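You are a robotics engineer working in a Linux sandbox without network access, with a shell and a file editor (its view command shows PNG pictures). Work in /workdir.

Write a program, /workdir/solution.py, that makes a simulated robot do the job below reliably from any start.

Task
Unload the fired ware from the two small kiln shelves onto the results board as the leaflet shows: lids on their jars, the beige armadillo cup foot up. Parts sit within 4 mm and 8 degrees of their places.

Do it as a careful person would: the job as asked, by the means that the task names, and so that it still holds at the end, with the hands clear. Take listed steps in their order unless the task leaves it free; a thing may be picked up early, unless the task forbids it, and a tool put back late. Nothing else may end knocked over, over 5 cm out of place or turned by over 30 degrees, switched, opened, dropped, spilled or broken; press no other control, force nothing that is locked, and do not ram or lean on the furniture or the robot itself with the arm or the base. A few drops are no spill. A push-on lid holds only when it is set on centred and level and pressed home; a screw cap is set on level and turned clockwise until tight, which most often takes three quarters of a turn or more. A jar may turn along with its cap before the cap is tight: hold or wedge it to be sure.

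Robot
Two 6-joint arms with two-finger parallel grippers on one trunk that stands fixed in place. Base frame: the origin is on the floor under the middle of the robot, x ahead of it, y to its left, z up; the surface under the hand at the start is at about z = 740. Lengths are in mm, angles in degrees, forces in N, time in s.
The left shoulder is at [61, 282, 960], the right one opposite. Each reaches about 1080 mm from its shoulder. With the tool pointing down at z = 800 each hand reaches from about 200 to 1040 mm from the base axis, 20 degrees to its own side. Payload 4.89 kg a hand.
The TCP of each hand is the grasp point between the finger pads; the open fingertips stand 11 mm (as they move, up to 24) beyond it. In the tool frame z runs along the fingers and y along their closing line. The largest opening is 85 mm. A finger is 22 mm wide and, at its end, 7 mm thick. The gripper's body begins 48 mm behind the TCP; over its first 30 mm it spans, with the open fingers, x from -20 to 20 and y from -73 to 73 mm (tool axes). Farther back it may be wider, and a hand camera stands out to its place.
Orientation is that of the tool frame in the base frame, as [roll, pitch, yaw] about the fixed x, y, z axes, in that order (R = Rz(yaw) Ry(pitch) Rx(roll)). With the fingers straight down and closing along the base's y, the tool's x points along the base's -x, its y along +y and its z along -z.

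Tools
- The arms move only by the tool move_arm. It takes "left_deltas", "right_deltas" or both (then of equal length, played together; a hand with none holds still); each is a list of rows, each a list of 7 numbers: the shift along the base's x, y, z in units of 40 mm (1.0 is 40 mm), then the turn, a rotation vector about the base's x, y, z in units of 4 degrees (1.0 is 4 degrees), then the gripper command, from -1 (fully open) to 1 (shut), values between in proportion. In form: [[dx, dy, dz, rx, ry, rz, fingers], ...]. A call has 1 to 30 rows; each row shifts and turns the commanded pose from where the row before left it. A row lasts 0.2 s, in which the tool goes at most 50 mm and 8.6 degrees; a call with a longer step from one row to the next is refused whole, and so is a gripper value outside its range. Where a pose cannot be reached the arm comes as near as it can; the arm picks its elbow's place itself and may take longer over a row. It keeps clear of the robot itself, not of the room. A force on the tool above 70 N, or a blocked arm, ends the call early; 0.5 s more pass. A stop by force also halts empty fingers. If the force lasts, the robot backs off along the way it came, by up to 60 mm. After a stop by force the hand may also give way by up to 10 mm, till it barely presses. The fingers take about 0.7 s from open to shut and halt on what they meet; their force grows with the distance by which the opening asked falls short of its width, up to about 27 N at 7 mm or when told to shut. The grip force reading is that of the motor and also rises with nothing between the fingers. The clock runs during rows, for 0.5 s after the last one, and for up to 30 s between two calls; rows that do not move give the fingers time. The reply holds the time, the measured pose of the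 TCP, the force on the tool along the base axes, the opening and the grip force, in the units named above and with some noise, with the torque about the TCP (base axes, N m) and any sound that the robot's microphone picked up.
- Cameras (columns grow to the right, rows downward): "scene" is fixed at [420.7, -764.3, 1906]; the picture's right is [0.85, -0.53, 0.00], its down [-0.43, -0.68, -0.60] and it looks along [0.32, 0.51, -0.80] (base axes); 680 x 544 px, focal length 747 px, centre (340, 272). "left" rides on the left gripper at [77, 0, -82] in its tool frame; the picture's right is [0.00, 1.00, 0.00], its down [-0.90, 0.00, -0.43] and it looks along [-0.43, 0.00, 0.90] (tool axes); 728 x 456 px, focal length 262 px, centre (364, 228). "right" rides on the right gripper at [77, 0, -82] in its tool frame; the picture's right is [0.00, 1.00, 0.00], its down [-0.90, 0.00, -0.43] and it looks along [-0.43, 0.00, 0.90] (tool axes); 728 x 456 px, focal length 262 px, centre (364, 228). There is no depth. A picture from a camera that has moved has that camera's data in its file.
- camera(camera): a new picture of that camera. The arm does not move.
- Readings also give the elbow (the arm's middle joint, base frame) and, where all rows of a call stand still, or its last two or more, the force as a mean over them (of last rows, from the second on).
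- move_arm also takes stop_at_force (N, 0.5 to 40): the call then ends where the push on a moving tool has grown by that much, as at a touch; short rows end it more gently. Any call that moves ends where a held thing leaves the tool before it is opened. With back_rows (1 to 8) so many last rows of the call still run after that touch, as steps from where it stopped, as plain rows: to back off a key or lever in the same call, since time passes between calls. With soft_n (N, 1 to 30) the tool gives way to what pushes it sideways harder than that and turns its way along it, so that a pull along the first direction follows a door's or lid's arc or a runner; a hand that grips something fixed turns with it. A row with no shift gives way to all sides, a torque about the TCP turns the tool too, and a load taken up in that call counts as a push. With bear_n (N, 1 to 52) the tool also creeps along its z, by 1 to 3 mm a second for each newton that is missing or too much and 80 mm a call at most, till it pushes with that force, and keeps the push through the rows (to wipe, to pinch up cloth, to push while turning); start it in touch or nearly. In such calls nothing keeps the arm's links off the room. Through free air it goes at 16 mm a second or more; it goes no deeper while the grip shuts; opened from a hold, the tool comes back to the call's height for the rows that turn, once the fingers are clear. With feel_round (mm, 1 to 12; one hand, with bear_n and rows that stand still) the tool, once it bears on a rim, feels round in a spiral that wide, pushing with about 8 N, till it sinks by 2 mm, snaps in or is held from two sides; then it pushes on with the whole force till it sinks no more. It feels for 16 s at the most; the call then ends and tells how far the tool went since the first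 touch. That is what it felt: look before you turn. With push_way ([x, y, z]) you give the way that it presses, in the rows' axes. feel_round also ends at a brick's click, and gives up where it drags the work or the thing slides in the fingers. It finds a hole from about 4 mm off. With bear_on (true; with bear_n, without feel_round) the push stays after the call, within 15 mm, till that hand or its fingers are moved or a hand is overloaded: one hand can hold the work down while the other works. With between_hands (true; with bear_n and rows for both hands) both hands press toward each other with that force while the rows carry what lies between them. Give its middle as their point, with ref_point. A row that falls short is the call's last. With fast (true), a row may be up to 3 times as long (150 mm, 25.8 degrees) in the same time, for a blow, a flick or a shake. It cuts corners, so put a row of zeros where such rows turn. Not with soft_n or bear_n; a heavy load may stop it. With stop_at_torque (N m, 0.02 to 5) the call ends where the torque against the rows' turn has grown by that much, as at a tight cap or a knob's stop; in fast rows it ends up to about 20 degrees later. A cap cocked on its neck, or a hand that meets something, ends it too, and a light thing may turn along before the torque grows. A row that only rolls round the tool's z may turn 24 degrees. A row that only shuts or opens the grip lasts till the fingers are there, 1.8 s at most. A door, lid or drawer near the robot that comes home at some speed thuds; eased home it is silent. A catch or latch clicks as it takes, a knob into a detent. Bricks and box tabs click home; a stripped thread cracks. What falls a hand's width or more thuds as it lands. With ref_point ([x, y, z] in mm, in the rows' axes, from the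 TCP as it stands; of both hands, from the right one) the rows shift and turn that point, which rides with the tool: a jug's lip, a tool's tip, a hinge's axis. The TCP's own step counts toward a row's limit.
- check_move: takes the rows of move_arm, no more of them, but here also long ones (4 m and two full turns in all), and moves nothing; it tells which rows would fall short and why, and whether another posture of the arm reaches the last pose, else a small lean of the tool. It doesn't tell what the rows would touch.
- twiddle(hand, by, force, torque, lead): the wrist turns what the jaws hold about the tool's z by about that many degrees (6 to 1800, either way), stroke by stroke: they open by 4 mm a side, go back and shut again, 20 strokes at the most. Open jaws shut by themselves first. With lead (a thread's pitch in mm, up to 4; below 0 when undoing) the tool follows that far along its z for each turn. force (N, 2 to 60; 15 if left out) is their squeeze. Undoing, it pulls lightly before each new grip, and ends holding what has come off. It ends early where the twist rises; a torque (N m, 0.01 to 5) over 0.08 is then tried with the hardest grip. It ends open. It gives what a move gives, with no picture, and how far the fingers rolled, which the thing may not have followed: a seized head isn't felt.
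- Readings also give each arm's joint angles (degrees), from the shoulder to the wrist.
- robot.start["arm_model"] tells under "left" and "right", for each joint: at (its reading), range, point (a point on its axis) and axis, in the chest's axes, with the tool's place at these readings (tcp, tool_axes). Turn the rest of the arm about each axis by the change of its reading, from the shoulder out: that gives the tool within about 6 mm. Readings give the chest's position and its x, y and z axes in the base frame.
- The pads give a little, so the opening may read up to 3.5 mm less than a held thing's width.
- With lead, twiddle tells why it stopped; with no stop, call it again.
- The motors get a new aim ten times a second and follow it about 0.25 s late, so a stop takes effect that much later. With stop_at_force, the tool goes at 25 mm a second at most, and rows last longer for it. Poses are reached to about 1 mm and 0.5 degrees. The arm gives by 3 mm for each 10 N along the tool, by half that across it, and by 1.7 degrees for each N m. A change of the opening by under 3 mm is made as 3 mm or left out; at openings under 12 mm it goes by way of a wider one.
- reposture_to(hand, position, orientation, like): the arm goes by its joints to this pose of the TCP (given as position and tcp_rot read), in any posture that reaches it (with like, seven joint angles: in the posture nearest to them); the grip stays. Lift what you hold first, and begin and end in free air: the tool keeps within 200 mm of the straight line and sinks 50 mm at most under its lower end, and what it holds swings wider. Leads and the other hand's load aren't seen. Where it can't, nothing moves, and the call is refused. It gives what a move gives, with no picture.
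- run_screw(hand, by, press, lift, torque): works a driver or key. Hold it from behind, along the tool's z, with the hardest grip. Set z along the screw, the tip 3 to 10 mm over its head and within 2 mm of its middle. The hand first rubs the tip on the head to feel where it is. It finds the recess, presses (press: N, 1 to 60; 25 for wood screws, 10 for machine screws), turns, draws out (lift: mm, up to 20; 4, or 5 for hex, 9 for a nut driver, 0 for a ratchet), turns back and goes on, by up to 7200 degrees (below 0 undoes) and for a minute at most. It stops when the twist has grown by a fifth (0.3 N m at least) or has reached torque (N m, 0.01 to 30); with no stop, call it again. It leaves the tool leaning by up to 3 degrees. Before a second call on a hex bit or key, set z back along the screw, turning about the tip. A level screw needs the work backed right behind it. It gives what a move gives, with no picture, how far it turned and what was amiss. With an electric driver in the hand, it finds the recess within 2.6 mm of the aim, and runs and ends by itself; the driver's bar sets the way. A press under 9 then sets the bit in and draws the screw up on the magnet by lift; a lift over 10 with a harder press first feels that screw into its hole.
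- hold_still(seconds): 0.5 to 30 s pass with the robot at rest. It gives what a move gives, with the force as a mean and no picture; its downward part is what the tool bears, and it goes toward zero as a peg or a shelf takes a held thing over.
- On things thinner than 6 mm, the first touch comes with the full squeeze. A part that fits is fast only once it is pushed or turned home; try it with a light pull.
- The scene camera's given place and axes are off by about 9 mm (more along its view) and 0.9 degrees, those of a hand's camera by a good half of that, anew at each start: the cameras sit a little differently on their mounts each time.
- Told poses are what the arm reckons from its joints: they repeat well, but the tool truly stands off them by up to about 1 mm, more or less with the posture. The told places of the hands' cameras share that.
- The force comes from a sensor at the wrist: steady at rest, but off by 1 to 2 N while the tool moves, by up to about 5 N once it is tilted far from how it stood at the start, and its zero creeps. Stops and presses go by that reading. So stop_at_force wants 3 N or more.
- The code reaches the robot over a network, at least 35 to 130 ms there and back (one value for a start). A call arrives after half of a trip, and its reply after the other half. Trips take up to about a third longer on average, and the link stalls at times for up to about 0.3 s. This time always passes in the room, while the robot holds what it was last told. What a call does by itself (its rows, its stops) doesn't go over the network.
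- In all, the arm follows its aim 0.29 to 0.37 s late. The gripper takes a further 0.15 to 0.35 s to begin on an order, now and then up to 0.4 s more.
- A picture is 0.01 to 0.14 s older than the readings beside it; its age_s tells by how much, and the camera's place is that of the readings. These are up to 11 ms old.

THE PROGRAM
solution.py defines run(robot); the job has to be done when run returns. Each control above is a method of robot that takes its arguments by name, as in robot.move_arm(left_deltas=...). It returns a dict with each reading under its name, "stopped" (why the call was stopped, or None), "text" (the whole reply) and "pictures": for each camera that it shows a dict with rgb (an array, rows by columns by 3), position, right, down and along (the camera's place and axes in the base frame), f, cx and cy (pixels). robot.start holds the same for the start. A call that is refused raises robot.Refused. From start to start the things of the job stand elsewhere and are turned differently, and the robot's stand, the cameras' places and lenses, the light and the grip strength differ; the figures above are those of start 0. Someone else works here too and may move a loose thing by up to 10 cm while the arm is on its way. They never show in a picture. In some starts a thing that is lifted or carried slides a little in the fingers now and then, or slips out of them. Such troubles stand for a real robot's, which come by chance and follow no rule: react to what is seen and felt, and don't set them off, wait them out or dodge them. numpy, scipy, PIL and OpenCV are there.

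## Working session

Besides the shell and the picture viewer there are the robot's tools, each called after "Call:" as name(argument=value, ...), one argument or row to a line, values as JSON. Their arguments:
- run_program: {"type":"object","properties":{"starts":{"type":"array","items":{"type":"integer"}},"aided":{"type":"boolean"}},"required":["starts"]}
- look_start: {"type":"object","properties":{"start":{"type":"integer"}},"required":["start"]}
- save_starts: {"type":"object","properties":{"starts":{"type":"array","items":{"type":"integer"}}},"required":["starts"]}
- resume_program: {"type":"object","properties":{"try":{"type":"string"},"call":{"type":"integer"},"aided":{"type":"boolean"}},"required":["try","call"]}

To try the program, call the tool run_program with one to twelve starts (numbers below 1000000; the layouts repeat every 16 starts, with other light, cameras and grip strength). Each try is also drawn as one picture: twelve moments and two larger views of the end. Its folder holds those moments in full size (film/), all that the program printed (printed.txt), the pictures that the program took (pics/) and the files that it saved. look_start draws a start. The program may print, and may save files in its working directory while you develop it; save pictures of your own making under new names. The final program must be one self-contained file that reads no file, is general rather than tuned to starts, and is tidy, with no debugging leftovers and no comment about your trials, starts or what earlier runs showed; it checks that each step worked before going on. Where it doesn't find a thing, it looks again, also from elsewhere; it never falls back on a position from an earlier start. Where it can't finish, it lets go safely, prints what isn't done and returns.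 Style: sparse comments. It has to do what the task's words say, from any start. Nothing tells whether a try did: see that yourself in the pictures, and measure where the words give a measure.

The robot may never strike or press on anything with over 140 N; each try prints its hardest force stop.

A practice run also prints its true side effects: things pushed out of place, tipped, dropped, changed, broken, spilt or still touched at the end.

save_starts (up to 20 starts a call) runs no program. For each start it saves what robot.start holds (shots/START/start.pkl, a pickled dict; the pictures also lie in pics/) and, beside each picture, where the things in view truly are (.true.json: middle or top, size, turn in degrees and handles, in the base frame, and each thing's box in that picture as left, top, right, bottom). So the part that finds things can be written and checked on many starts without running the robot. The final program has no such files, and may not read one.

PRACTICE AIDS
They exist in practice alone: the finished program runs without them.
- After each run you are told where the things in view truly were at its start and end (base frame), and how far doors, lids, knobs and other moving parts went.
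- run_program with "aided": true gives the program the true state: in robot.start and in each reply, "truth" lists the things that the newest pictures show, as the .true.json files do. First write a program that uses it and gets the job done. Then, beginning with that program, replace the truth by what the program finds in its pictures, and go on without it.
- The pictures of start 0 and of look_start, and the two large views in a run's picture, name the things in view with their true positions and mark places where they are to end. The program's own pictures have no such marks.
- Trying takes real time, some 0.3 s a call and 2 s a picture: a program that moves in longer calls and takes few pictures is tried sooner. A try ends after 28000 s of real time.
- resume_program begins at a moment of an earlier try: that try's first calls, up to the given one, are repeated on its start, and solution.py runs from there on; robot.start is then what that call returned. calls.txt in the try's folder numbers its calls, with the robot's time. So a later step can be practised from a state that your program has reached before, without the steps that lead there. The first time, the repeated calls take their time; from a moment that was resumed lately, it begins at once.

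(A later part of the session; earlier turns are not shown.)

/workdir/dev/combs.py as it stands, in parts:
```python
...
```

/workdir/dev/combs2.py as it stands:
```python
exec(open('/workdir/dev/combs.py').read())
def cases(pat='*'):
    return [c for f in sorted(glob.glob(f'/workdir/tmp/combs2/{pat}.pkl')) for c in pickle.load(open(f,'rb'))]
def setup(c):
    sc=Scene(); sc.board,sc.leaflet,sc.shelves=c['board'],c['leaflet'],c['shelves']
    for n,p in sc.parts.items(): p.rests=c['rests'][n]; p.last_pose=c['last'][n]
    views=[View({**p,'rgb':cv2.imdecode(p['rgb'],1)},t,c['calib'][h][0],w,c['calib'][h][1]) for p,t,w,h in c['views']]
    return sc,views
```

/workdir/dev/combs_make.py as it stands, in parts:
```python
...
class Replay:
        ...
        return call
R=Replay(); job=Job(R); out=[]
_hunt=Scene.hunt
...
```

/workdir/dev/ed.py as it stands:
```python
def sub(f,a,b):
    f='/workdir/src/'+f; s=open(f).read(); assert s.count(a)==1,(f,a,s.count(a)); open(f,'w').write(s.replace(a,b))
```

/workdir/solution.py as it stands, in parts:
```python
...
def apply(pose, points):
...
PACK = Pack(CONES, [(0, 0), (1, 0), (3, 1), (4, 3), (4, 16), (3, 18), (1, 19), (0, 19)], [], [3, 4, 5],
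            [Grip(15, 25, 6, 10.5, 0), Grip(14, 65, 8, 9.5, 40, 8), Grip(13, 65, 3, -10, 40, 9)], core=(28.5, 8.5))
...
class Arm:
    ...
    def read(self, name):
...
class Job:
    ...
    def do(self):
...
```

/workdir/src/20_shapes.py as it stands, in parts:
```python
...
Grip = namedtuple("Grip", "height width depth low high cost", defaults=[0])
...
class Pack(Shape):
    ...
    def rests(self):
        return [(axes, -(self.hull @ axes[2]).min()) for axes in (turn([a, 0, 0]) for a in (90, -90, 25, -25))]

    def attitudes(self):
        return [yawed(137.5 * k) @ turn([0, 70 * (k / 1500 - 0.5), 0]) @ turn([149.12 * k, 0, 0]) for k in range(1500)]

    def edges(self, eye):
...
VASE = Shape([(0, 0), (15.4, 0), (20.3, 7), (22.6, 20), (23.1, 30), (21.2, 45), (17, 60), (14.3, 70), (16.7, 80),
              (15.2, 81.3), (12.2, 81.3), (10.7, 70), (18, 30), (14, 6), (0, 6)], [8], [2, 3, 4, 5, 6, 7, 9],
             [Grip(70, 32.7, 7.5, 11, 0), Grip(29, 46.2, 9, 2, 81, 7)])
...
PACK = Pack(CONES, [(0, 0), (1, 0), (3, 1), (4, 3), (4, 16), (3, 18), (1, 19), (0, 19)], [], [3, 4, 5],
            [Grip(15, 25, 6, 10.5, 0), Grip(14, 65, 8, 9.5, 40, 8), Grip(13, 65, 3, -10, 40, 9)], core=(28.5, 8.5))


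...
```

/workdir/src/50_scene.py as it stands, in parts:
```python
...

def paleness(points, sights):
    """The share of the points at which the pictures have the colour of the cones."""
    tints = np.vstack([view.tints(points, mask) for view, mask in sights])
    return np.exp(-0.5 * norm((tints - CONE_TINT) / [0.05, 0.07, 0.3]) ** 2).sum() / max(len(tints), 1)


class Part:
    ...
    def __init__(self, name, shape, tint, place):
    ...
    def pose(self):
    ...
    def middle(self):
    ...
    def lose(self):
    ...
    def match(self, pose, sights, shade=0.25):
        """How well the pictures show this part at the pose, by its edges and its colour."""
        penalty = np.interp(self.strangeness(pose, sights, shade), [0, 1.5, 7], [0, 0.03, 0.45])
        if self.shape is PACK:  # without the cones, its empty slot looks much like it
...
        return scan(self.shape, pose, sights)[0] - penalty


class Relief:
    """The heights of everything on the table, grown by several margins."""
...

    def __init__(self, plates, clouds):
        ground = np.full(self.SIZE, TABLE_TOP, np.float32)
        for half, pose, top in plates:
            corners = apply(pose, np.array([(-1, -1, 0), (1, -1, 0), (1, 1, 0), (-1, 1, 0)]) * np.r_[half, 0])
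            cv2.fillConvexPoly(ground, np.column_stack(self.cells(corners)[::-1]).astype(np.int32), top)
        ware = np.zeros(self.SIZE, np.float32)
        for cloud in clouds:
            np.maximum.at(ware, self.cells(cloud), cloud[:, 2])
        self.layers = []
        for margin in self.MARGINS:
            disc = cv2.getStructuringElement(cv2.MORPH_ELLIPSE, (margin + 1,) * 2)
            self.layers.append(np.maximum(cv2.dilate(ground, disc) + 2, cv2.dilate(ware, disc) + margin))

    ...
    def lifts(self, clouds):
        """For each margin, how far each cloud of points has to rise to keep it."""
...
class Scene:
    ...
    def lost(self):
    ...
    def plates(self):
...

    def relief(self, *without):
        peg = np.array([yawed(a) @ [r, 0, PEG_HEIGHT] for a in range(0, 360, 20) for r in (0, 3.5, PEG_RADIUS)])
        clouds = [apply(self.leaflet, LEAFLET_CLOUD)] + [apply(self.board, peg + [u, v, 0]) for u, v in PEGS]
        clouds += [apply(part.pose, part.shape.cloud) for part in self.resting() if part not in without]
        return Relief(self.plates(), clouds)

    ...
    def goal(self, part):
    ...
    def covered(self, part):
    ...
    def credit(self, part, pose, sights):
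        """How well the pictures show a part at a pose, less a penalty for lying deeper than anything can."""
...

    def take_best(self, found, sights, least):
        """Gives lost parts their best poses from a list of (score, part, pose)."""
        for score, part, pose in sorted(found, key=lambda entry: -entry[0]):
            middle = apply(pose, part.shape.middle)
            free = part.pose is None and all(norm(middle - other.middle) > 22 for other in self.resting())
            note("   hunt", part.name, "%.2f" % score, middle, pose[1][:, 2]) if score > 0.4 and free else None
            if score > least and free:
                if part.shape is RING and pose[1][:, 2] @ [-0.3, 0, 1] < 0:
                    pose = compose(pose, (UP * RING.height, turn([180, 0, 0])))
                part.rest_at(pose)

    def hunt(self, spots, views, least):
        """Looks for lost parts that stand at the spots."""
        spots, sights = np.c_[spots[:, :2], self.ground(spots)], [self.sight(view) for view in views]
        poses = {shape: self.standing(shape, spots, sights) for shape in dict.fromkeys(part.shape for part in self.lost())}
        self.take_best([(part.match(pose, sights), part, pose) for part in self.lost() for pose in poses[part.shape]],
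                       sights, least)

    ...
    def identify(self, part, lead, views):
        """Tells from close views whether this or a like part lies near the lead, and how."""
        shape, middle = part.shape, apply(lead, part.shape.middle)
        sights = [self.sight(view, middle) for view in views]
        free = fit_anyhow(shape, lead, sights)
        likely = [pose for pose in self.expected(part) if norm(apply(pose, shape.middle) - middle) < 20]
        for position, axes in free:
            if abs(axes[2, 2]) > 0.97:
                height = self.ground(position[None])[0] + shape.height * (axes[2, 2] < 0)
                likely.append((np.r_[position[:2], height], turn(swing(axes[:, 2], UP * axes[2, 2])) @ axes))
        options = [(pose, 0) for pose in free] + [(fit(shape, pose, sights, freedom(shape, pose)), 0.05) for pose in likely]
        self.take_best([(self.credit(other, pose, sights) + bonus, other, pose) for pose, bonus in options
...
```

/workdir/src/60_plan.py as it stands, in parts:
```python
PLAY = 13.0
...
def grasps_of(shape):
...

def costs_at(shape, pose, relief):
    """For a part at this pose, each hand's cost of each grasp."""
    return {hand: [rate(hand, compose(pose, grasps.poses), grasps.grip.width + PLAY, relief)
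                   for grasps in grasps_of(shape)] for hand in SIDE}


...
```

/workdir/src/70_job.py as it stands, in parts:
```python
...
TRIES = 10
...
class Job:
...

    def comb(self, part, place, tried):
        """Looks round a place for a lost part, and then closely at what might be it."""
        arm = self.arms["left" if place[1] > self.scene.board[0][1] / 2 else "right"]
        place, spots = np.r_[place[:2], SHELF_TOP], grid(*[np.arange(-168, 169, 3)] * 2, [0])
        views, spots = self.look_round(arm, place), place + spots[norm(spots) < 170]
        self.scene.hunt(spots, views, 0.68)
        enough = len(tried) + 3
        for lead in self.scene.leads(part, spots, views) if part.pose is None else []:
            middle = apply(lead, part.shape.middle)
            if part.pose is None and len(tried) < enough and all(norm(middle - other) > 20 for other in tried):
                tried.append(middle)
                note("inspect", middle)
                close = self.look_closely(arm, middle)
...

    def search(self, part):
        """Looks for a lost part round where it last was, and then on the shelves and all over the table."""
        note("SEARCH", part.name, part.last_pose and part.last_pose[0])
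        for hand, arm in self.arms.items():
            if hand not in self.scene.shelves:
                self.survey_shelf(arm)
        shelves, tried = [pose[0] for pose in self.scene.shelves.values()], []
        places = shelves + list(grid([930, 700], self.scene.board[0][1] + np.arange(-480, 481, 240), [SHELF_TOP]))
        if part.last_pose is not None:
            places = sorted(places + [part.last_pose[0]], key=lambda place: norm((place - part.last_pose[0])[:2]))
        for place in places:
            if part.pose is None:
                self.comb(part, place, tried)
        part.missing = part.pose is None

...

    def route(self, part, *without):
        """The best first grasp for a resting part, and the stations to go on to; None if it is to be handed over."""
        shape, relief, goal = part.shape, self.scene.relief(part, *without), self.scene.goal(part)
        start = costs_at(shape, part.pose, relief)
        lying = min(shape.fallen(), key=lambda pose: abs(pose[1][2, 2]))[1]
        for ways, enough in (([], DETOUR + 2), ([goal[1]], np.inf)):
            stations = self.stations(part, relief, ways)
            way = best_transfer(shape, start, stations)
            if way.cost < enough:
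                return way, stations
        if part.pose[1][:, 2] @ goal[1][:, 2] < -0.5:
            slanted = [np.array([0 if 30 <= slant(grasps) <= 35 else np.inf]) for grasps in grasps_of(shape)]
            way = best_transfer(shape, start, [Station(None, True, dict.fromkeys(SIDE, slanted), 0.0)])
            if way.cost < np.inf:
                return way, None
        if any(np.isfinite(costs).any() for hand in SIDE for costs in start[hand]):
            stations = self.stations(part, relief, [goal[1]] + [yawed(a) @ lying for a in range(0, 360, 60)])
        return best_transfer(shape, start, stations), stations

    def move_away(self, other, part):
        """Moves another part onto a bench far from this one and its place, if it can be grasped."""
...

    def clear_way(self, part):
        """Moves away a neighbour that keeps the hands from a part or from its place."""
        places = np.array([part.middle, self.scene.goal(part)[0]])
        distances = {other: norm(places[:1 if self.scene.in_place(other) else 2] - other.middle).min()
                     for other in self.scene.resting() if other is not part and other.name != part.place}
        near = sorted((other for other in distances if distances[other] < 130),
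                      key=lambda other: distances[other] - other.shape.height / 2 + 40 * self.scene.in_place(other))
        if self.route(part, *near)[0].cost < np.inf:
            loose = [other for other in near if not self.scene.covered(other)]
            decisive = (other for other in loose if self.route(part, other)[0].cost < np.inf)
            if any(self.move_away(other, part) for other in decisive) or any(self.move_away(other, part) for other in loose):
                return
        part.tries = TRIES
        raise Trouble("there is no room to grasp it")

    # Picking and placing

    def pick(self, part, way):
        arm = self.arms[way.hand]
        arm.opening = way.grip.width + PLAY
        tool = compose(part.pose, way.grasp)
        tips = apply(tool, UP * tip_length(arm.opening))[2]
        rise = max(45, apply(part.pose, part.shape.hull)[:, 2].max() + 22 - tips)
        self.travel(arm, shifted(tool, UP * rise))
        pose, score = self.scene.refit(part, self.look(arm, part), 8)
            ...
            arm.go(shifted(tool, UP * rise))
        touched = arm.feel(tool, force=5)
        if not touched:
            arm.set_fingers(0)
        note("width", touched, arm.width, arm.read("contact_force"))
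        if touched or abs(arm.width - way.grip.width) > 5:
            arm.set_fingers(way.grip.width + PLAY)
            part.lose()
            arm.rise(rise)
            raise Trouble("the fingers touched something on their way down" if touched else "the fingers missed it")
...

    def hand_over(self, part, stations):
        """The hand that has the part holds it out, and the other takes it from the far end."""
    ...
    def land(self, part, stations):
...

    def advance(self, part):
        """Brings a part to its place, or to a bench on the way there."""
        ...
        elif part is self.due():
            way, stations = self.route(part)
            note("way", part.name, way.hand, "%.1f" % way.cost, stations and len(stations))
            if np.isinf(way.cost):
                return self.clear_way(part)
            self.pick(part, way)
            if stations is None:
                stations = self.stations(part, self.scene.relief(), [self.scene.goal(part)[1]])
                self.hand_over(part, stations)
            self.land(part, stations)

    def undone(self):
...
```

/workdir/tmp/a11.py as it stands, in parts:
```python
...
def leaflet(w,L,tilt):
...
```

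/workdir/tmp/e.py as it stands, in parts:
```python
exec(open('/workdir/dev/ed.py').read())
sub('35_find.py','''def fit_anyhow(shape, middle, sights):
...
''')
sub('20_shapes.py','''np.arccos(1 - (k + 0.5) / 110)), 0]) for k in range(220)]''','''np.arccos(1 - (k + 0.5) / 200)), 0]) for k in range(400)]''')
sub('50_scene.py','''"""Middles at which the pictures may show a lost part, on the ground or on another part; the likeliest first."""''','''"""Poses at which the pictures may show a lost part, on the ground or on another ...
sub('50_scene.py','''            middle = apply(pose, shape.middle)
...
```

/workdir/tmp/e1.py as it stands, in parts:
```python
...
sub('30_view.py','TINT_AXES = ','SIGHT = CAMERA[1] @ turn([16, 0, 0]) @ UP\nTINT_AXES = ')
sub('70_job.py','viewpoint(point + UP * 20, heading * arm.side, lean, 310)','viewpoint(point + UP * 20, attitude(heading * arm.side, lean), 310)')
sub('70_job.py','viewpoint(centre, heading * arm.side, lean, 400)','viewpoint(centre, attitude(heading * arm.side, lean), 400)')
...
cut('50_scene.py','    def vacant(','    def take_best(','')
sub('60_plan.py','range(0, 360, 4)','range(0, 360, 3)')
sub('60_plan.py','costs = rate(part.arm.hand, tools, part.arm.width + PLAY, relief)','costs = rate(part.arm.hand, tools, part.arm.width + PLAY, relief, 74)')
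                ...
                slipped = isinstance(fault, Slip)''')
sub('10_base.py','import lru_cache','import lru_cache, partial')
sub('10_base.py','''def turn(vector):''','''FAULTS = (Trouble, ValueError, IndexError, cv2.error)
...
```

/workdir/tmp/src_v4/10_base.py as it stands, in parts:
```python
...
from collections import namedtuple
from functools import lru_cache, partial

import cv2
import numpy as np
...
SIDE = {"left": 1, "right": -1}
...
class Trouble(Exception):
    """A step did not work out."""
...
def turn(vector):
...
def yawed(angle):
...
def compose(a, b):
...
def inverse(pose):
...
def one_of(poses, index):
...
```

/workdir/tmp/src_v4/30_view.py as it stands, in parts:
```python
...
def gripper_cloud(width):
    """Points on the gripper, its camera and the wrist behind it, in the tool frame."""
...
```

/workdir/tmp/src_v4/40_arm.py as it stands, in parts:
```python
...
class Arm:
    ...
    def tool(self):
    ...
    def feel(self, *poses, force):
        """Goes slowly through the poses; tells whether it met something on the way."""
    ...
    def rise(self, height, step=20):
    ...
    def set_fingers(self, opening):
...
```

```bash
cd /workdir && export OMP_NUM_THREADS=1 && cp -r src tmp/src_v5 && cat > dev/state.py <<'E'
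# replays a run's own solution.py up to a call and saves the scene
import sys,pickle
d,upto=sys.argv[1],int(sys.argv[2])
s=open('/workdir/dev/combs_make.py').read(); exec(s[:s.index('R=Replay()')])
R=Replay(); job=Job(R)
try: job.do()
except End: pass
self=job.scene
pickle.dump(dict(board=self.board,leaflet=self.leaflet,shelves=dict(self.shelves),rests={n:p.rests for n,p in self.parts.items()},last={n:p.last_pose for n,p in self.parts.items()},views=[],calib={}),open(f'/workdir/tmp/state_{d}.pkl','wb'))
E
python3 - <<'E'
exec(open('/workdir/dev/ed.py').read())
sub('50_scene.py','''def paleness(points, sights):
    """The share of the points at which the pictures have the colour of the cones."""
    tints = np.vstack([view.tints(points, mask) for view, mask in sights])
''','''def paleness(points, view, mask):
    """The share of the points at which the picture has the colour of the cones' lit side."""
    tints = view.tints(points, mask)
''')
sub('50_scene.py','''        if self.shape is PACK:  # without the cones, its empty slot looks much like it
            penalty += np.interp(paleness(apply(pose, PACK.spine), sights), [0, 0.15, 0.45], [0.25, 0.1, 0])
''','''        if self.shape is PACK and len(sights) > 1:  # but for the cones, its empty slot looks much like it
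            pale = max(paleness(apply(pose, PACK.spine), *sight) for sight in sights)
            penalty += np.interp(pale, [0, 0.15, 0.5], [0.25, 0.1, 0])
''')
E
(timeout 550 python3 dev/state.py 017_start8 490 >/dev/null & timeout 550 python3 dev/state.py 017_start9 451 > /dev/null; wait); ls tmp/state*
```

```text
tmp/state_017_start8.pkl
tmp/state_017_start9.pkl
```

View /workdir/runs/017_start6/film.png

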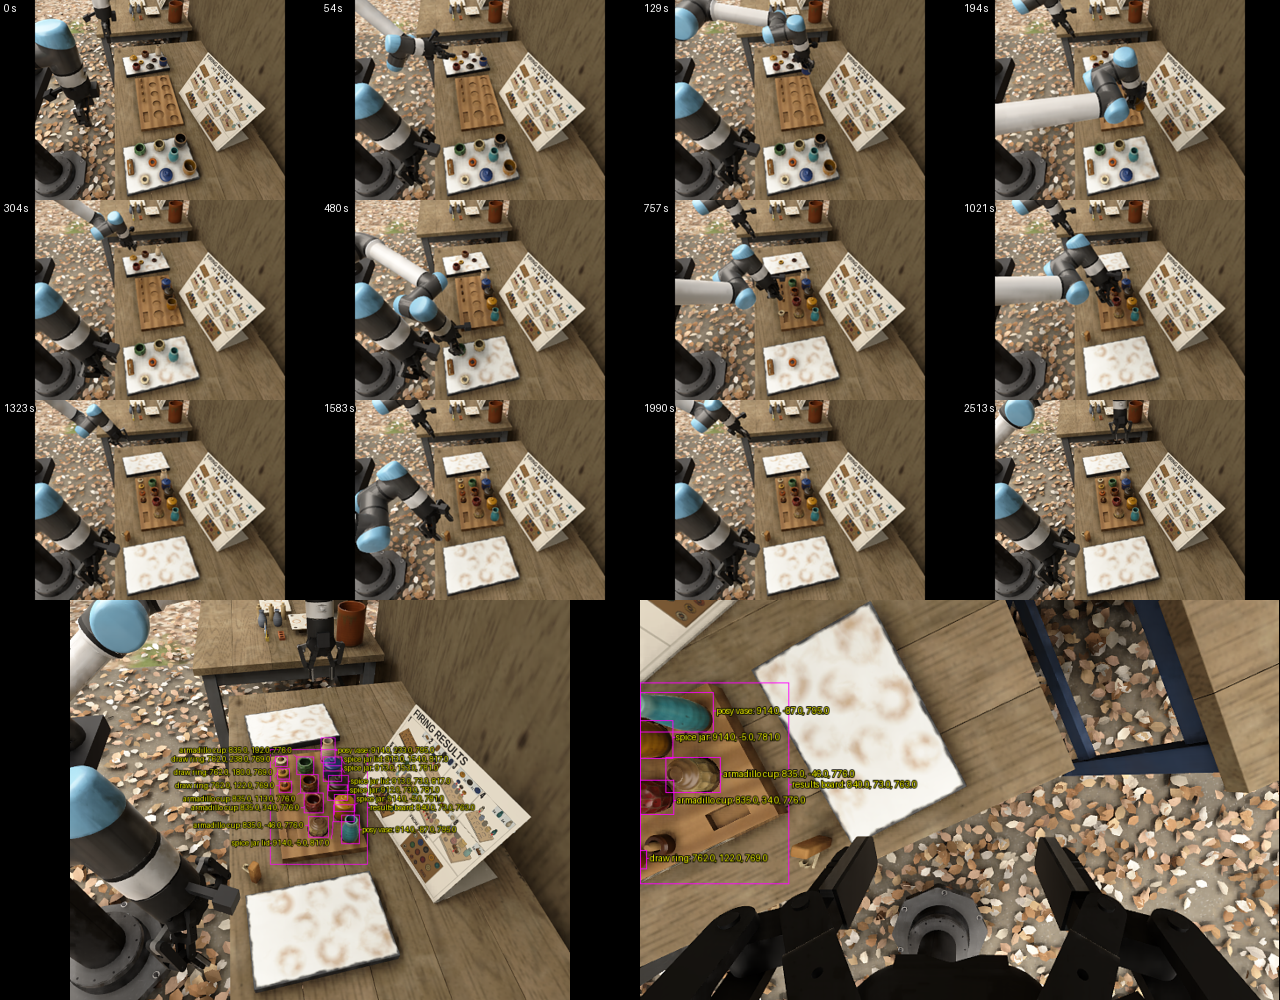

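```bash
cd /workdir && export OMP_NUM_THREADS=1 && python3 - <<'E'
exec(open('/workdir/dev/ed.py').read())
sub('20_shapes.py','''        return [(axes, -(self.hull @ axes[2]).min()) for axes in (turn([a, 0, 0]) for a in (90, -90, 25, -25))]
''','''        ways = [turn([roll, 0, 0]) for roll in (25, -25, 90, -90, 120, -120)] + [turn([0, 90, 0]), turn([0, -90, 0])]
        return [(axes, -(self.hull @ axes[2]).min()) for axes in ways]
''')
sub('20_shapes.py','''        return [yawed(137.5 * k) @ turn([0, 70 * (k / 1500 - 0.5), 0]) @ turn([149.12 * k, 0, 0]) for k in range(1500)]
''','''        pitches = np.degrees(np.arcsin(np.linspace(-1, 1, 2400)))
        return [yawed(137.5 * k) @ turn([0, pitch, 0]) @ turn([149.12 * k, 0, 0]) for k, pitch in enumerate(pitches)]
''')
sub('20_shapes.py','''            [Grip(15, 25, 6, 10.5, 0), Grip(14, 65, 8, 9.5, 40, 8), Grip(13, 65, 3, -10, 40, 9)], core=(28.5, 8.5))''',
'''            [Grip(15, 25, 6, 10.5, 0), Grip(14, 65, 8, 9.5, 40, 8),
             Grip(13, 25, 3, -10, 40, 9), Grip(13, 65, 3, -10, 40, 9)], core=(28.5, 8.5))''')
E
cat > tmp/a.py <<'E'
exec(open('/workdir/dev/combs2.py').read())
note=lambda *a:None
for d in ('017_start8','017_start9'):
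    c=pickle.load(open(f'/workdir/tmp/state_{d}.pkl','rb')); sc,_=setup(c); p=sc.parts['teal vase']
    print(d,p.middle,p.pose[1][:,2],'board frame',apply(inverse(sc.board),p.middle),'shelf frame',apply(inverse(sc.shelves['right']),p.middle))
    for wo,nm in (((p,),'as is'),(tuple(sc.parts.values()),'no ware')):
        rel=sc.relief(*wo); st=costs_at(p.shape,p.pose,rel)
        print(nm,{h:[(g.lean,g.grip.width,round(float(x.min()),1)) for g,x in zip(grasps_of(p.shape),st[h]) if np.isfinite(x).any()] for h in SIDE})
    best=[]
    for g in grasps_of(VASE):
        tools=compose(p.pose,g.poses); ok=tools[1][:,2,2]<-.4
        if ok.any():
            for play in (13,6):
                l=rel.lifts(apply(one_of(tools,ok),gripper_cloud(round(g.grip.width+play))))[0]; best.append((round(float(l.min()),1),g.lean,g.grip.width,play))
    print(sorted(best)[:8], sorted(b for b in best if b[3]==13)[:4])
E
python3 tmp/a.py
```

```text
017_start8 [ 864.31 -185.89  762.05] [-0.95 -0.29 -0.13] board frame [226.93  -7.98   0.05] shelf frame [-141.25  -16.9    -2.95]
as is {'left': [], 'right': []}
no ware {'left': [], 'right': []}
[(3.7, -135, 46.2, 6), (3.7, 135, 46.2, 6), (4.0, 140, 46.2, 6), (4.2, 145, 46.2, 6), (4.2, 160, 46.2, 6), (4.3, 150, 46.2, 6), (4.3, 155, 46.2, 6), (5.9, -130, 46.2, 6)] [(6.2, 160, 46.2, 13), (6.5, 155, 46.2, 13), (6.8, 145, 46.2, 13), (7.0, -105, 46.2, 13)]
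017_start9 [ 829.78 -195.11  763.31] [-0.89 -0.43 -0.14] board frame [244.98 -27.41   1.31] shelf frame [-129.78   33.91   -1.69]
as is {'left': [], 'right': []}
no ware {'left': [], 'right': []}
[(3.3, -100, 32.7, 13), (3.3, 100, 32.7, 13), (3.8, -100, 32.7, 6), (3.8, -95, 32.7, 13), (3.8, 95, 32.7, 13), (3.8, 100, 32.7, 6), (4.1, -105, 32.7, 13), (4.1, 105, 32.7, 13)] [(3.3, -100, 32.7, 13), (3.3, 100, 32.7, 13), (3.8, -95, 32.7, 13), (3.8, 95, 32.7, 13)]
```

```bash
cd /workdir && export OMP_NUM_THREADS=1 && cat > tmp/e.py <<'E'
exec(open('/workdir/dev/ed.py').read())
# doubtful finds
sub('50_scene.py','''    def take_best(self, found, sights, least):''','''    def take_best(self, found, least):''')
sub('50_scene.py','''for pose in poses[part.shape]],
                       sights, least)''','''for pose in poses[part.shape]], least)''')
sub('50_scene.py','''        """Tells from close views whether this or a like part lies near the lead, and how."""''','''        """Scores, by close views, the ways in which this or a like part may lie near the lead."""''')
sub('50_scene.py','''        self.take_best([(self.credit(other, pose, sights) + bonus, other, pose) for pose, bonus in options
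                        for other in self.lost() if other.shape is shape], sights, 0.48)''','''        return [(self.credit(other, pose, sights) + bonus, other, pose) for pose, bonus in options
                for other in self.lost() if other.shape is shape]''')
sub('70_job.py','''    def comb(self, part, place, tried):''','''    def comb(self, part, place, tried, found):''')
sub('70_job.py','''                self.scene.identify(part, lead, close + views[:max(0, 3 - len(close))])
''','''                found += self.scene.identify(part, lead, close + views[:max(0, 3 - len(close))])
                self.scene.take_best(found, 0.48)
''')
sub('70_job.py','''        shelves, tried = [pose[0] for pose in self.scene.shelves.values()], []
''','''        shelves, tried, found = [pose[0] for pose in self.scene.shelves.values()], [], []
''')
sub('70_job.py','''                self.comb(part, place, tried)
''','''                self.comb(part, place, tried, found)
        self.scene.take_best([entry for entry in found if entry[1] is part], 0.36)
''')
# tight grasps
sub('50_scene.py','''    def __init__(self, plates, clouds):''','''    def __init__(self, plates, clouds, give):''')
sub('50_scene.py','''cv2.dilate(ground, disc) + 2, cv2''','''cv2.dilate(ground, disc) + 2 - give, cv2''')
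sub('50_scene.py','''    def relief(self, *without):
''','''    def relief(self, *without, give=0):
        """The relief without these parts, and with the table, the board and the shelves lower by `give`."""
''')
sub('50_scene.py','''Relief(self.plates(), clouds)''','''Relief(self.plates(), clouds, give)''')
sub('70_job.py','''    def route(self, part, *without):''','''    def route(self, part, *without, give=0):''')
sub('70_job.py','''        start = costs_at(shape, part.pose, relief)
''','''        start = costs_at(shape, part.pose, self.scene.relief(part, *without, give=give))
''')
sub('70_job.py','''        """Moves away a neighbour that keeps the hands from a part or from its place."""''','''        """Moves away a neighbour that keeps the hands from a part or from its place; tells whether there was one."""''')
sub('70_job.py','''        if self.route(part, *near)[0].cost < np.inf:
            loose = [other for other in near if not self.scene.covered(other)]
            decisive = (other for other in loose if self.route(part, other)[0].cost < np.inf)
            if any(self.move_away(other, part) for other in decisive) or any(self.move_away(other, part) for other in loose):
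                return
        part.tries = TRIES
        raise Trouble("there is no room to grasp it")
''','''        if np.isinf(self.route(part, *near, give=give)[0].cost):
            return False
        loose = [other for other in near if not self.scene.covered(other)]
        decisive = (other for other in loose if self.route(part, other, give=give)[0].cost < np.inf)
        return any(self.move_away(other, part) for other in chain(decisive, loose))
''')
sub('70_job.py','''    def clear_way(self, part):''','''    def clear_way(self, part, give):''')
sub('10_base.py','''from functools import lru_cache, partial
''','''from functools import lru_cache, partial
from itertools import chain
''')
sub('70_job.py','''            way, stations = self.route(part)
            note("way", part.name, way.hand, "%.1f" % way.cost, stations and len(stations))
            if np.isinf(way.cost):
                return self.clear_way(part)
            self.pick(part, way)
            if stations is None:
                stations = self.stations(part, self.scene.relief(), [self.scene.goal(part)[1]])
                self.hand_over(part, stations)
            self.land(part, stations)
''','''            for give in (0, 3.5, 7):  # in a tight spot the fingers may come down short of their full depth
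                way, stations = self.route(part, give=give)
                note("way", part.name, way.hand, "%.1f" % way.cost, stations and len(stations), "give %.1f" % give if give else "")
                if way.cost < np.inf:
                    return self.carry(part, way, stations)
                if self.clear_way(part, give):
                    return None
            part.tries = TRIES
            raise Trouble("there is no room to grasp it")
''')
sub('70_job.py','''    def advance(self, part):''','''    def carry(self, part, way, stations):
        self.pick(part, way)
        if stations is None:
            stations = self.stations(part, self.scene.relief(), [self.scene.goal(part)[1]])
            self.hand_over(part, stations)
        self.land(part, stations)

    def advance(self, part):''')
sub('70_job.py','''        touched = arm.feel(tool, force=5)
        if not touched:
            arm.set_fingers(0)
        note("width", touched''','''        touched = arm.feel(tool, force=5)
        if touched and arm.tool[0][2] - tool[0][2] < 5.5:
            note("short by", arm.tool[0] - tool[0])
            touched = False
            arm.rise(1.5)
        if not touched:
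            arm.set_fingers(0)
        note("width", touched''')
E
python3 tmp/e.py; (timeout 400 python3 dev/state.py 017_start7 408 >/dev/null & timeout 400 python3 dev/state.py 017_start10 480 > /dev/null; wait); ls tmp/state*; grep -n "no room" -B8 runs/017_start10/notes.txt | grep pic | head -3
```

```text
tmp/state_017_start10.pkl
tmp/state_017_start7.pkl
tmp/state_017_start8.pkl
tmp/state_017_start9.pkl
402-  [435 pic right]
403-  [437 pic right]
404-  [439 pic right]
```

```bash
cd /workdir && export OMP_NUM_THREADS=1 && cat > tmp/a.py <<'E'
exec(open('/workdir/dev/combs2.py').read())
note=lambda *a:None
C=cases()
T=[(pickle.load(open(f'/workdir/tmp/state_{d}.pkl','rb')),n) for d,n in (('017_start8','teal vase'),('017_start9','teal vase'),('017_start10','beige cup'),('017_start7','blue jar'),('017_start7','white vase'))]
for i in (9,61):
    C[i]['rests'][C[i]['part']]=C[i]['found']; T.append((C[i],C[i]['part']))
for c,n in T:
    sc,_=setup(c); p=sc.parts[n]; job=Job.__new__(Job); job.scene=sc
    print(n,p.middle.round(),p.pose[1][:,2],'leaflet',sc.leaflet[0])
    for give in (0,3.5,7):
        t0=time.time(); st=costs_at(p.shape,p.pose,sc.relief(p,give=give))
        way,s=job.route(p,give=give)
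        print('   ',give,'starts',sum(np.isfinite(x).sum() for h in SIDE for x in st[h]),'cost %.1f'%way.cost,way.hand,way.grip and way.grip.width,s and len(s),round(time.time()-t0),flush=True)
        if way.cost<np.inf: break
E
timeout 500 python3 tmp/a.py
```

```text
teal vase [ 864. -186.  762.] [-0.95 -0.29 -0.13] leaflet [1045.19   88.19  748.49]
    0 starts 0 cost inf None None 13 4
    3.5 starts 0 cost inf None None 13 4
    7 starts 0 cost inf None None 13 4
teal vase [ 830. -195.  763.] [-0.89 -0.43 -0.14] leaflet [1033.05  106.82  749.51]
    0 starts 0 cost inf None None 13 4
    3.5 starts 3 cost 14.6 right 32.7 85 22
beige cup [ 755. -299.  765.] [-0.91 -0.13  0.39] leaflet [1002.54  -73.09  745.45]
    0 starts 0 cost inf None None 11 2
    3.5 starts 0 cost inf None None 11 2
    7 starts 4 cost 17.7 right 57.6 76 11
blue jar [1089.  153.  766.] [0.29 0.96 0.02] leaflet [1048.6   -83.16  748.63]
    0 starts 0 cost inf None None 12 2
    3.5 starts 0 cost inf None None 12 2
    7 starts 0 cost inf None None 12 2
white vase [1001.   54.  762.] [-0.12  0.98 -0.15] leaflet [1048.6   -83.16  748.63]
    0 starts 0 cost inf None None 12 4
    3.5 starts 2 cost 23.1 left 32.7 78 20
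black lid [782.   4. 779.] [ 0.68 -0.1  -0.72] leaflet [1003.41  -72.71  744.88]
    0 starts 0 cost inf None None 6 3
    3.5 starts 0 cost inf None None 6 3
    7 starts 3 cost inf None None 50 18
beige cup [804.  86. 786.] [0.77 0.52 0.37] leaflet [1102.99   41.39  745.82]
    0 starts 0 cost inf None None 10 2
    3.5 starts 0 cost inf None None 10 2
    7 starts 0 cost inf None None 10 2
```

```bash
cd /workdir && export OMP_NUM_THREADS=1 && cat > tmp/e.py <<'E'
exec(open('/workdir/dev/ed.py').read())
sub('60_plan.py','''def costs_at(shape, pose, relief):''','''def costs_at(shape, pose, relief, play=PLAY):''')
sub('60_plan.py','''grasps.grip.width + PLAY, relief)
                   for grasps in grasps_of''','''grasps.grip.width + play, relief)
                   for grasps in grasps_of''')
sub('70_job.py','''self.scene.relief(part, *without, give=give))''','''self.scene.relief(part, *without, give=give), PLAY - give)''')
sub('70_job.py','''    def pick(self, part, way):
        arm = self.arms[way.hand]
        arm.opening = way.grip.width + PLAY
''','''    def pick(self, part, way, play=PLAY):
        arm = self.arms[way.hand]
        arm.opening = way.grip.width + play
''')
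sub('70_job.py','''            arm.set_fingers(way.grip.width + PLAY)
            part.lose()''','''            arm.set_fingers(way.grip.width + play)
            part.lose()''')
sub('70_job.py','''    def carry(self, part, way, stations):
        self.pick(part, way)
''','''    def carry(self, part, way, stations, play):
        self.pick(part, way, play)
''')
sub('70_job.py','''self.carry(part, way, stations)''','''self.carry(part, way, stations, PLAY - give)''')
sub('70_job.py','''# in a tight spot the fingers may come down short of their full depth''','''# in a tight spot the fingers open less and may stop short of their depth''')
E
python3 tmp/e.py; timeout 500 python3 tmp/a.py; dev/build.sh
```

```text
teal vase [ 864. -186.  762.] [-0.95 -0.29 -0.13] leaflet [1045.19   88.19  748.49]
    0 starts 0 cost inf None None 13 4
    3.5 starts 0 cost inf None None 13 4
    7 starts 0 cost 28.5 right 46.2 85 23
teal vase [ 830. -195.  763.] [-0.89 -0.43 -0.14] leaflet [1033.05  106.82  749.51]
    0 starts 0 cost inf None None 13 4
    3.5 starts 3 cost 14.5 left 32.7 85 23
beige cup [ 755. -299.  765.] [-0.91 -0.13  0.39] leaflet [1002.54  -73.09  745.45]
    0 starts 0 cost inf None None 11 2
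    3.5 starts 0 cost inf None None 11 2
    7 starts 4 cost 22.9 right 57.6 76 11
blue jar [1089.  153.  766.] [0.29 0.96 0.02] leaflet [1048.6   -83.16  748.63]
    0 starts 0 cost inf None None 12 2
    3.5 starts 0 cost inf None None 12 2
    7 starts 0 cost inf None None 12 2
white vase [1001.   54.  762.] [-0.12  0.98 -0.15] leaflet [1048.6   -83.16  748.63]
    0 starts 0 cost inf None None 12 4
    3.5 starts 2 cost 23.1 left 32.7 78 19
black lid [782.   4. 779.] [ 0.68 -0.1  -0.72] leaflet [1003.41  -72.71  744.88]
    0 starts 0 cost inf None None 6 3
    3.5 starts 0 cost inf None None 6 3
    7 starts 3 cost inf None None 50 17
beige cup [804.  86. 786.] [0.77 0.52 0.37] leaflet [1102.99   41.39  745.82]
    0 starts 0 cost inf None None 10 2
    3.5 starts 0 cost inf None None 10 2
    7 starts 0 cost inf None None 10 2
1758 solution.py
```

```bash
cd /workdir; ls; wc -l src/*; cat dev/build.sh; cat dev/story.sh; ls runs | tail -5
```

```text
dev
pics
runs
shots
solution.py
src
start0
tmp
    7 src/05_note.py
   95 src/10_base.py
  221 src/20_shapes.py
  169 src/30_view.py
  132 src/35_find.py
  115 src/40_arm.py
  301 src/50_scene.py
  118 src/60_plan.py
  557 src/70_job.py
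 1715 total
#!/bin/bash
cd /workdir; cat src/10_base.py src/05_note.py $(ls src/*.py | grep -v -e 05_ -e 10_) "$@" dev/rec.py > solution.py; python3 -c "import ast;ast.parse(open('solution.py').read())"; python3 -m pyflakes solution.py 2>/dev/null; wc -l solution.py
#!/bin/bash
# short account of the troubled parts of a run
grep -vE "^  \[[0-9]+ pic|^board |^grip 0\.[5-9].*\[0\. 0\. 0\.\]|^width False|^jar 0|^shelf|paleness|^landing .* goal|^down True gap -?0|^way .* [0-4]\.[0-9] 1$|^pick .* 0\.[5-9].*\[ ?-?[01]\.[0-9 ]+ +-?[01]\.[0-9 ]+ +-?0\. ?\]$|^placed .* 0\.[5-9]" /workdir/runs/$1/notes.txt | sed -n '/=====/,$p' | cut -c1-125 | sed -E 's/([0-9]\.[0-9])[0-9]{6,}/\1/g'
017_start5
017_start6
017_start7
017_start8
017_start9
```

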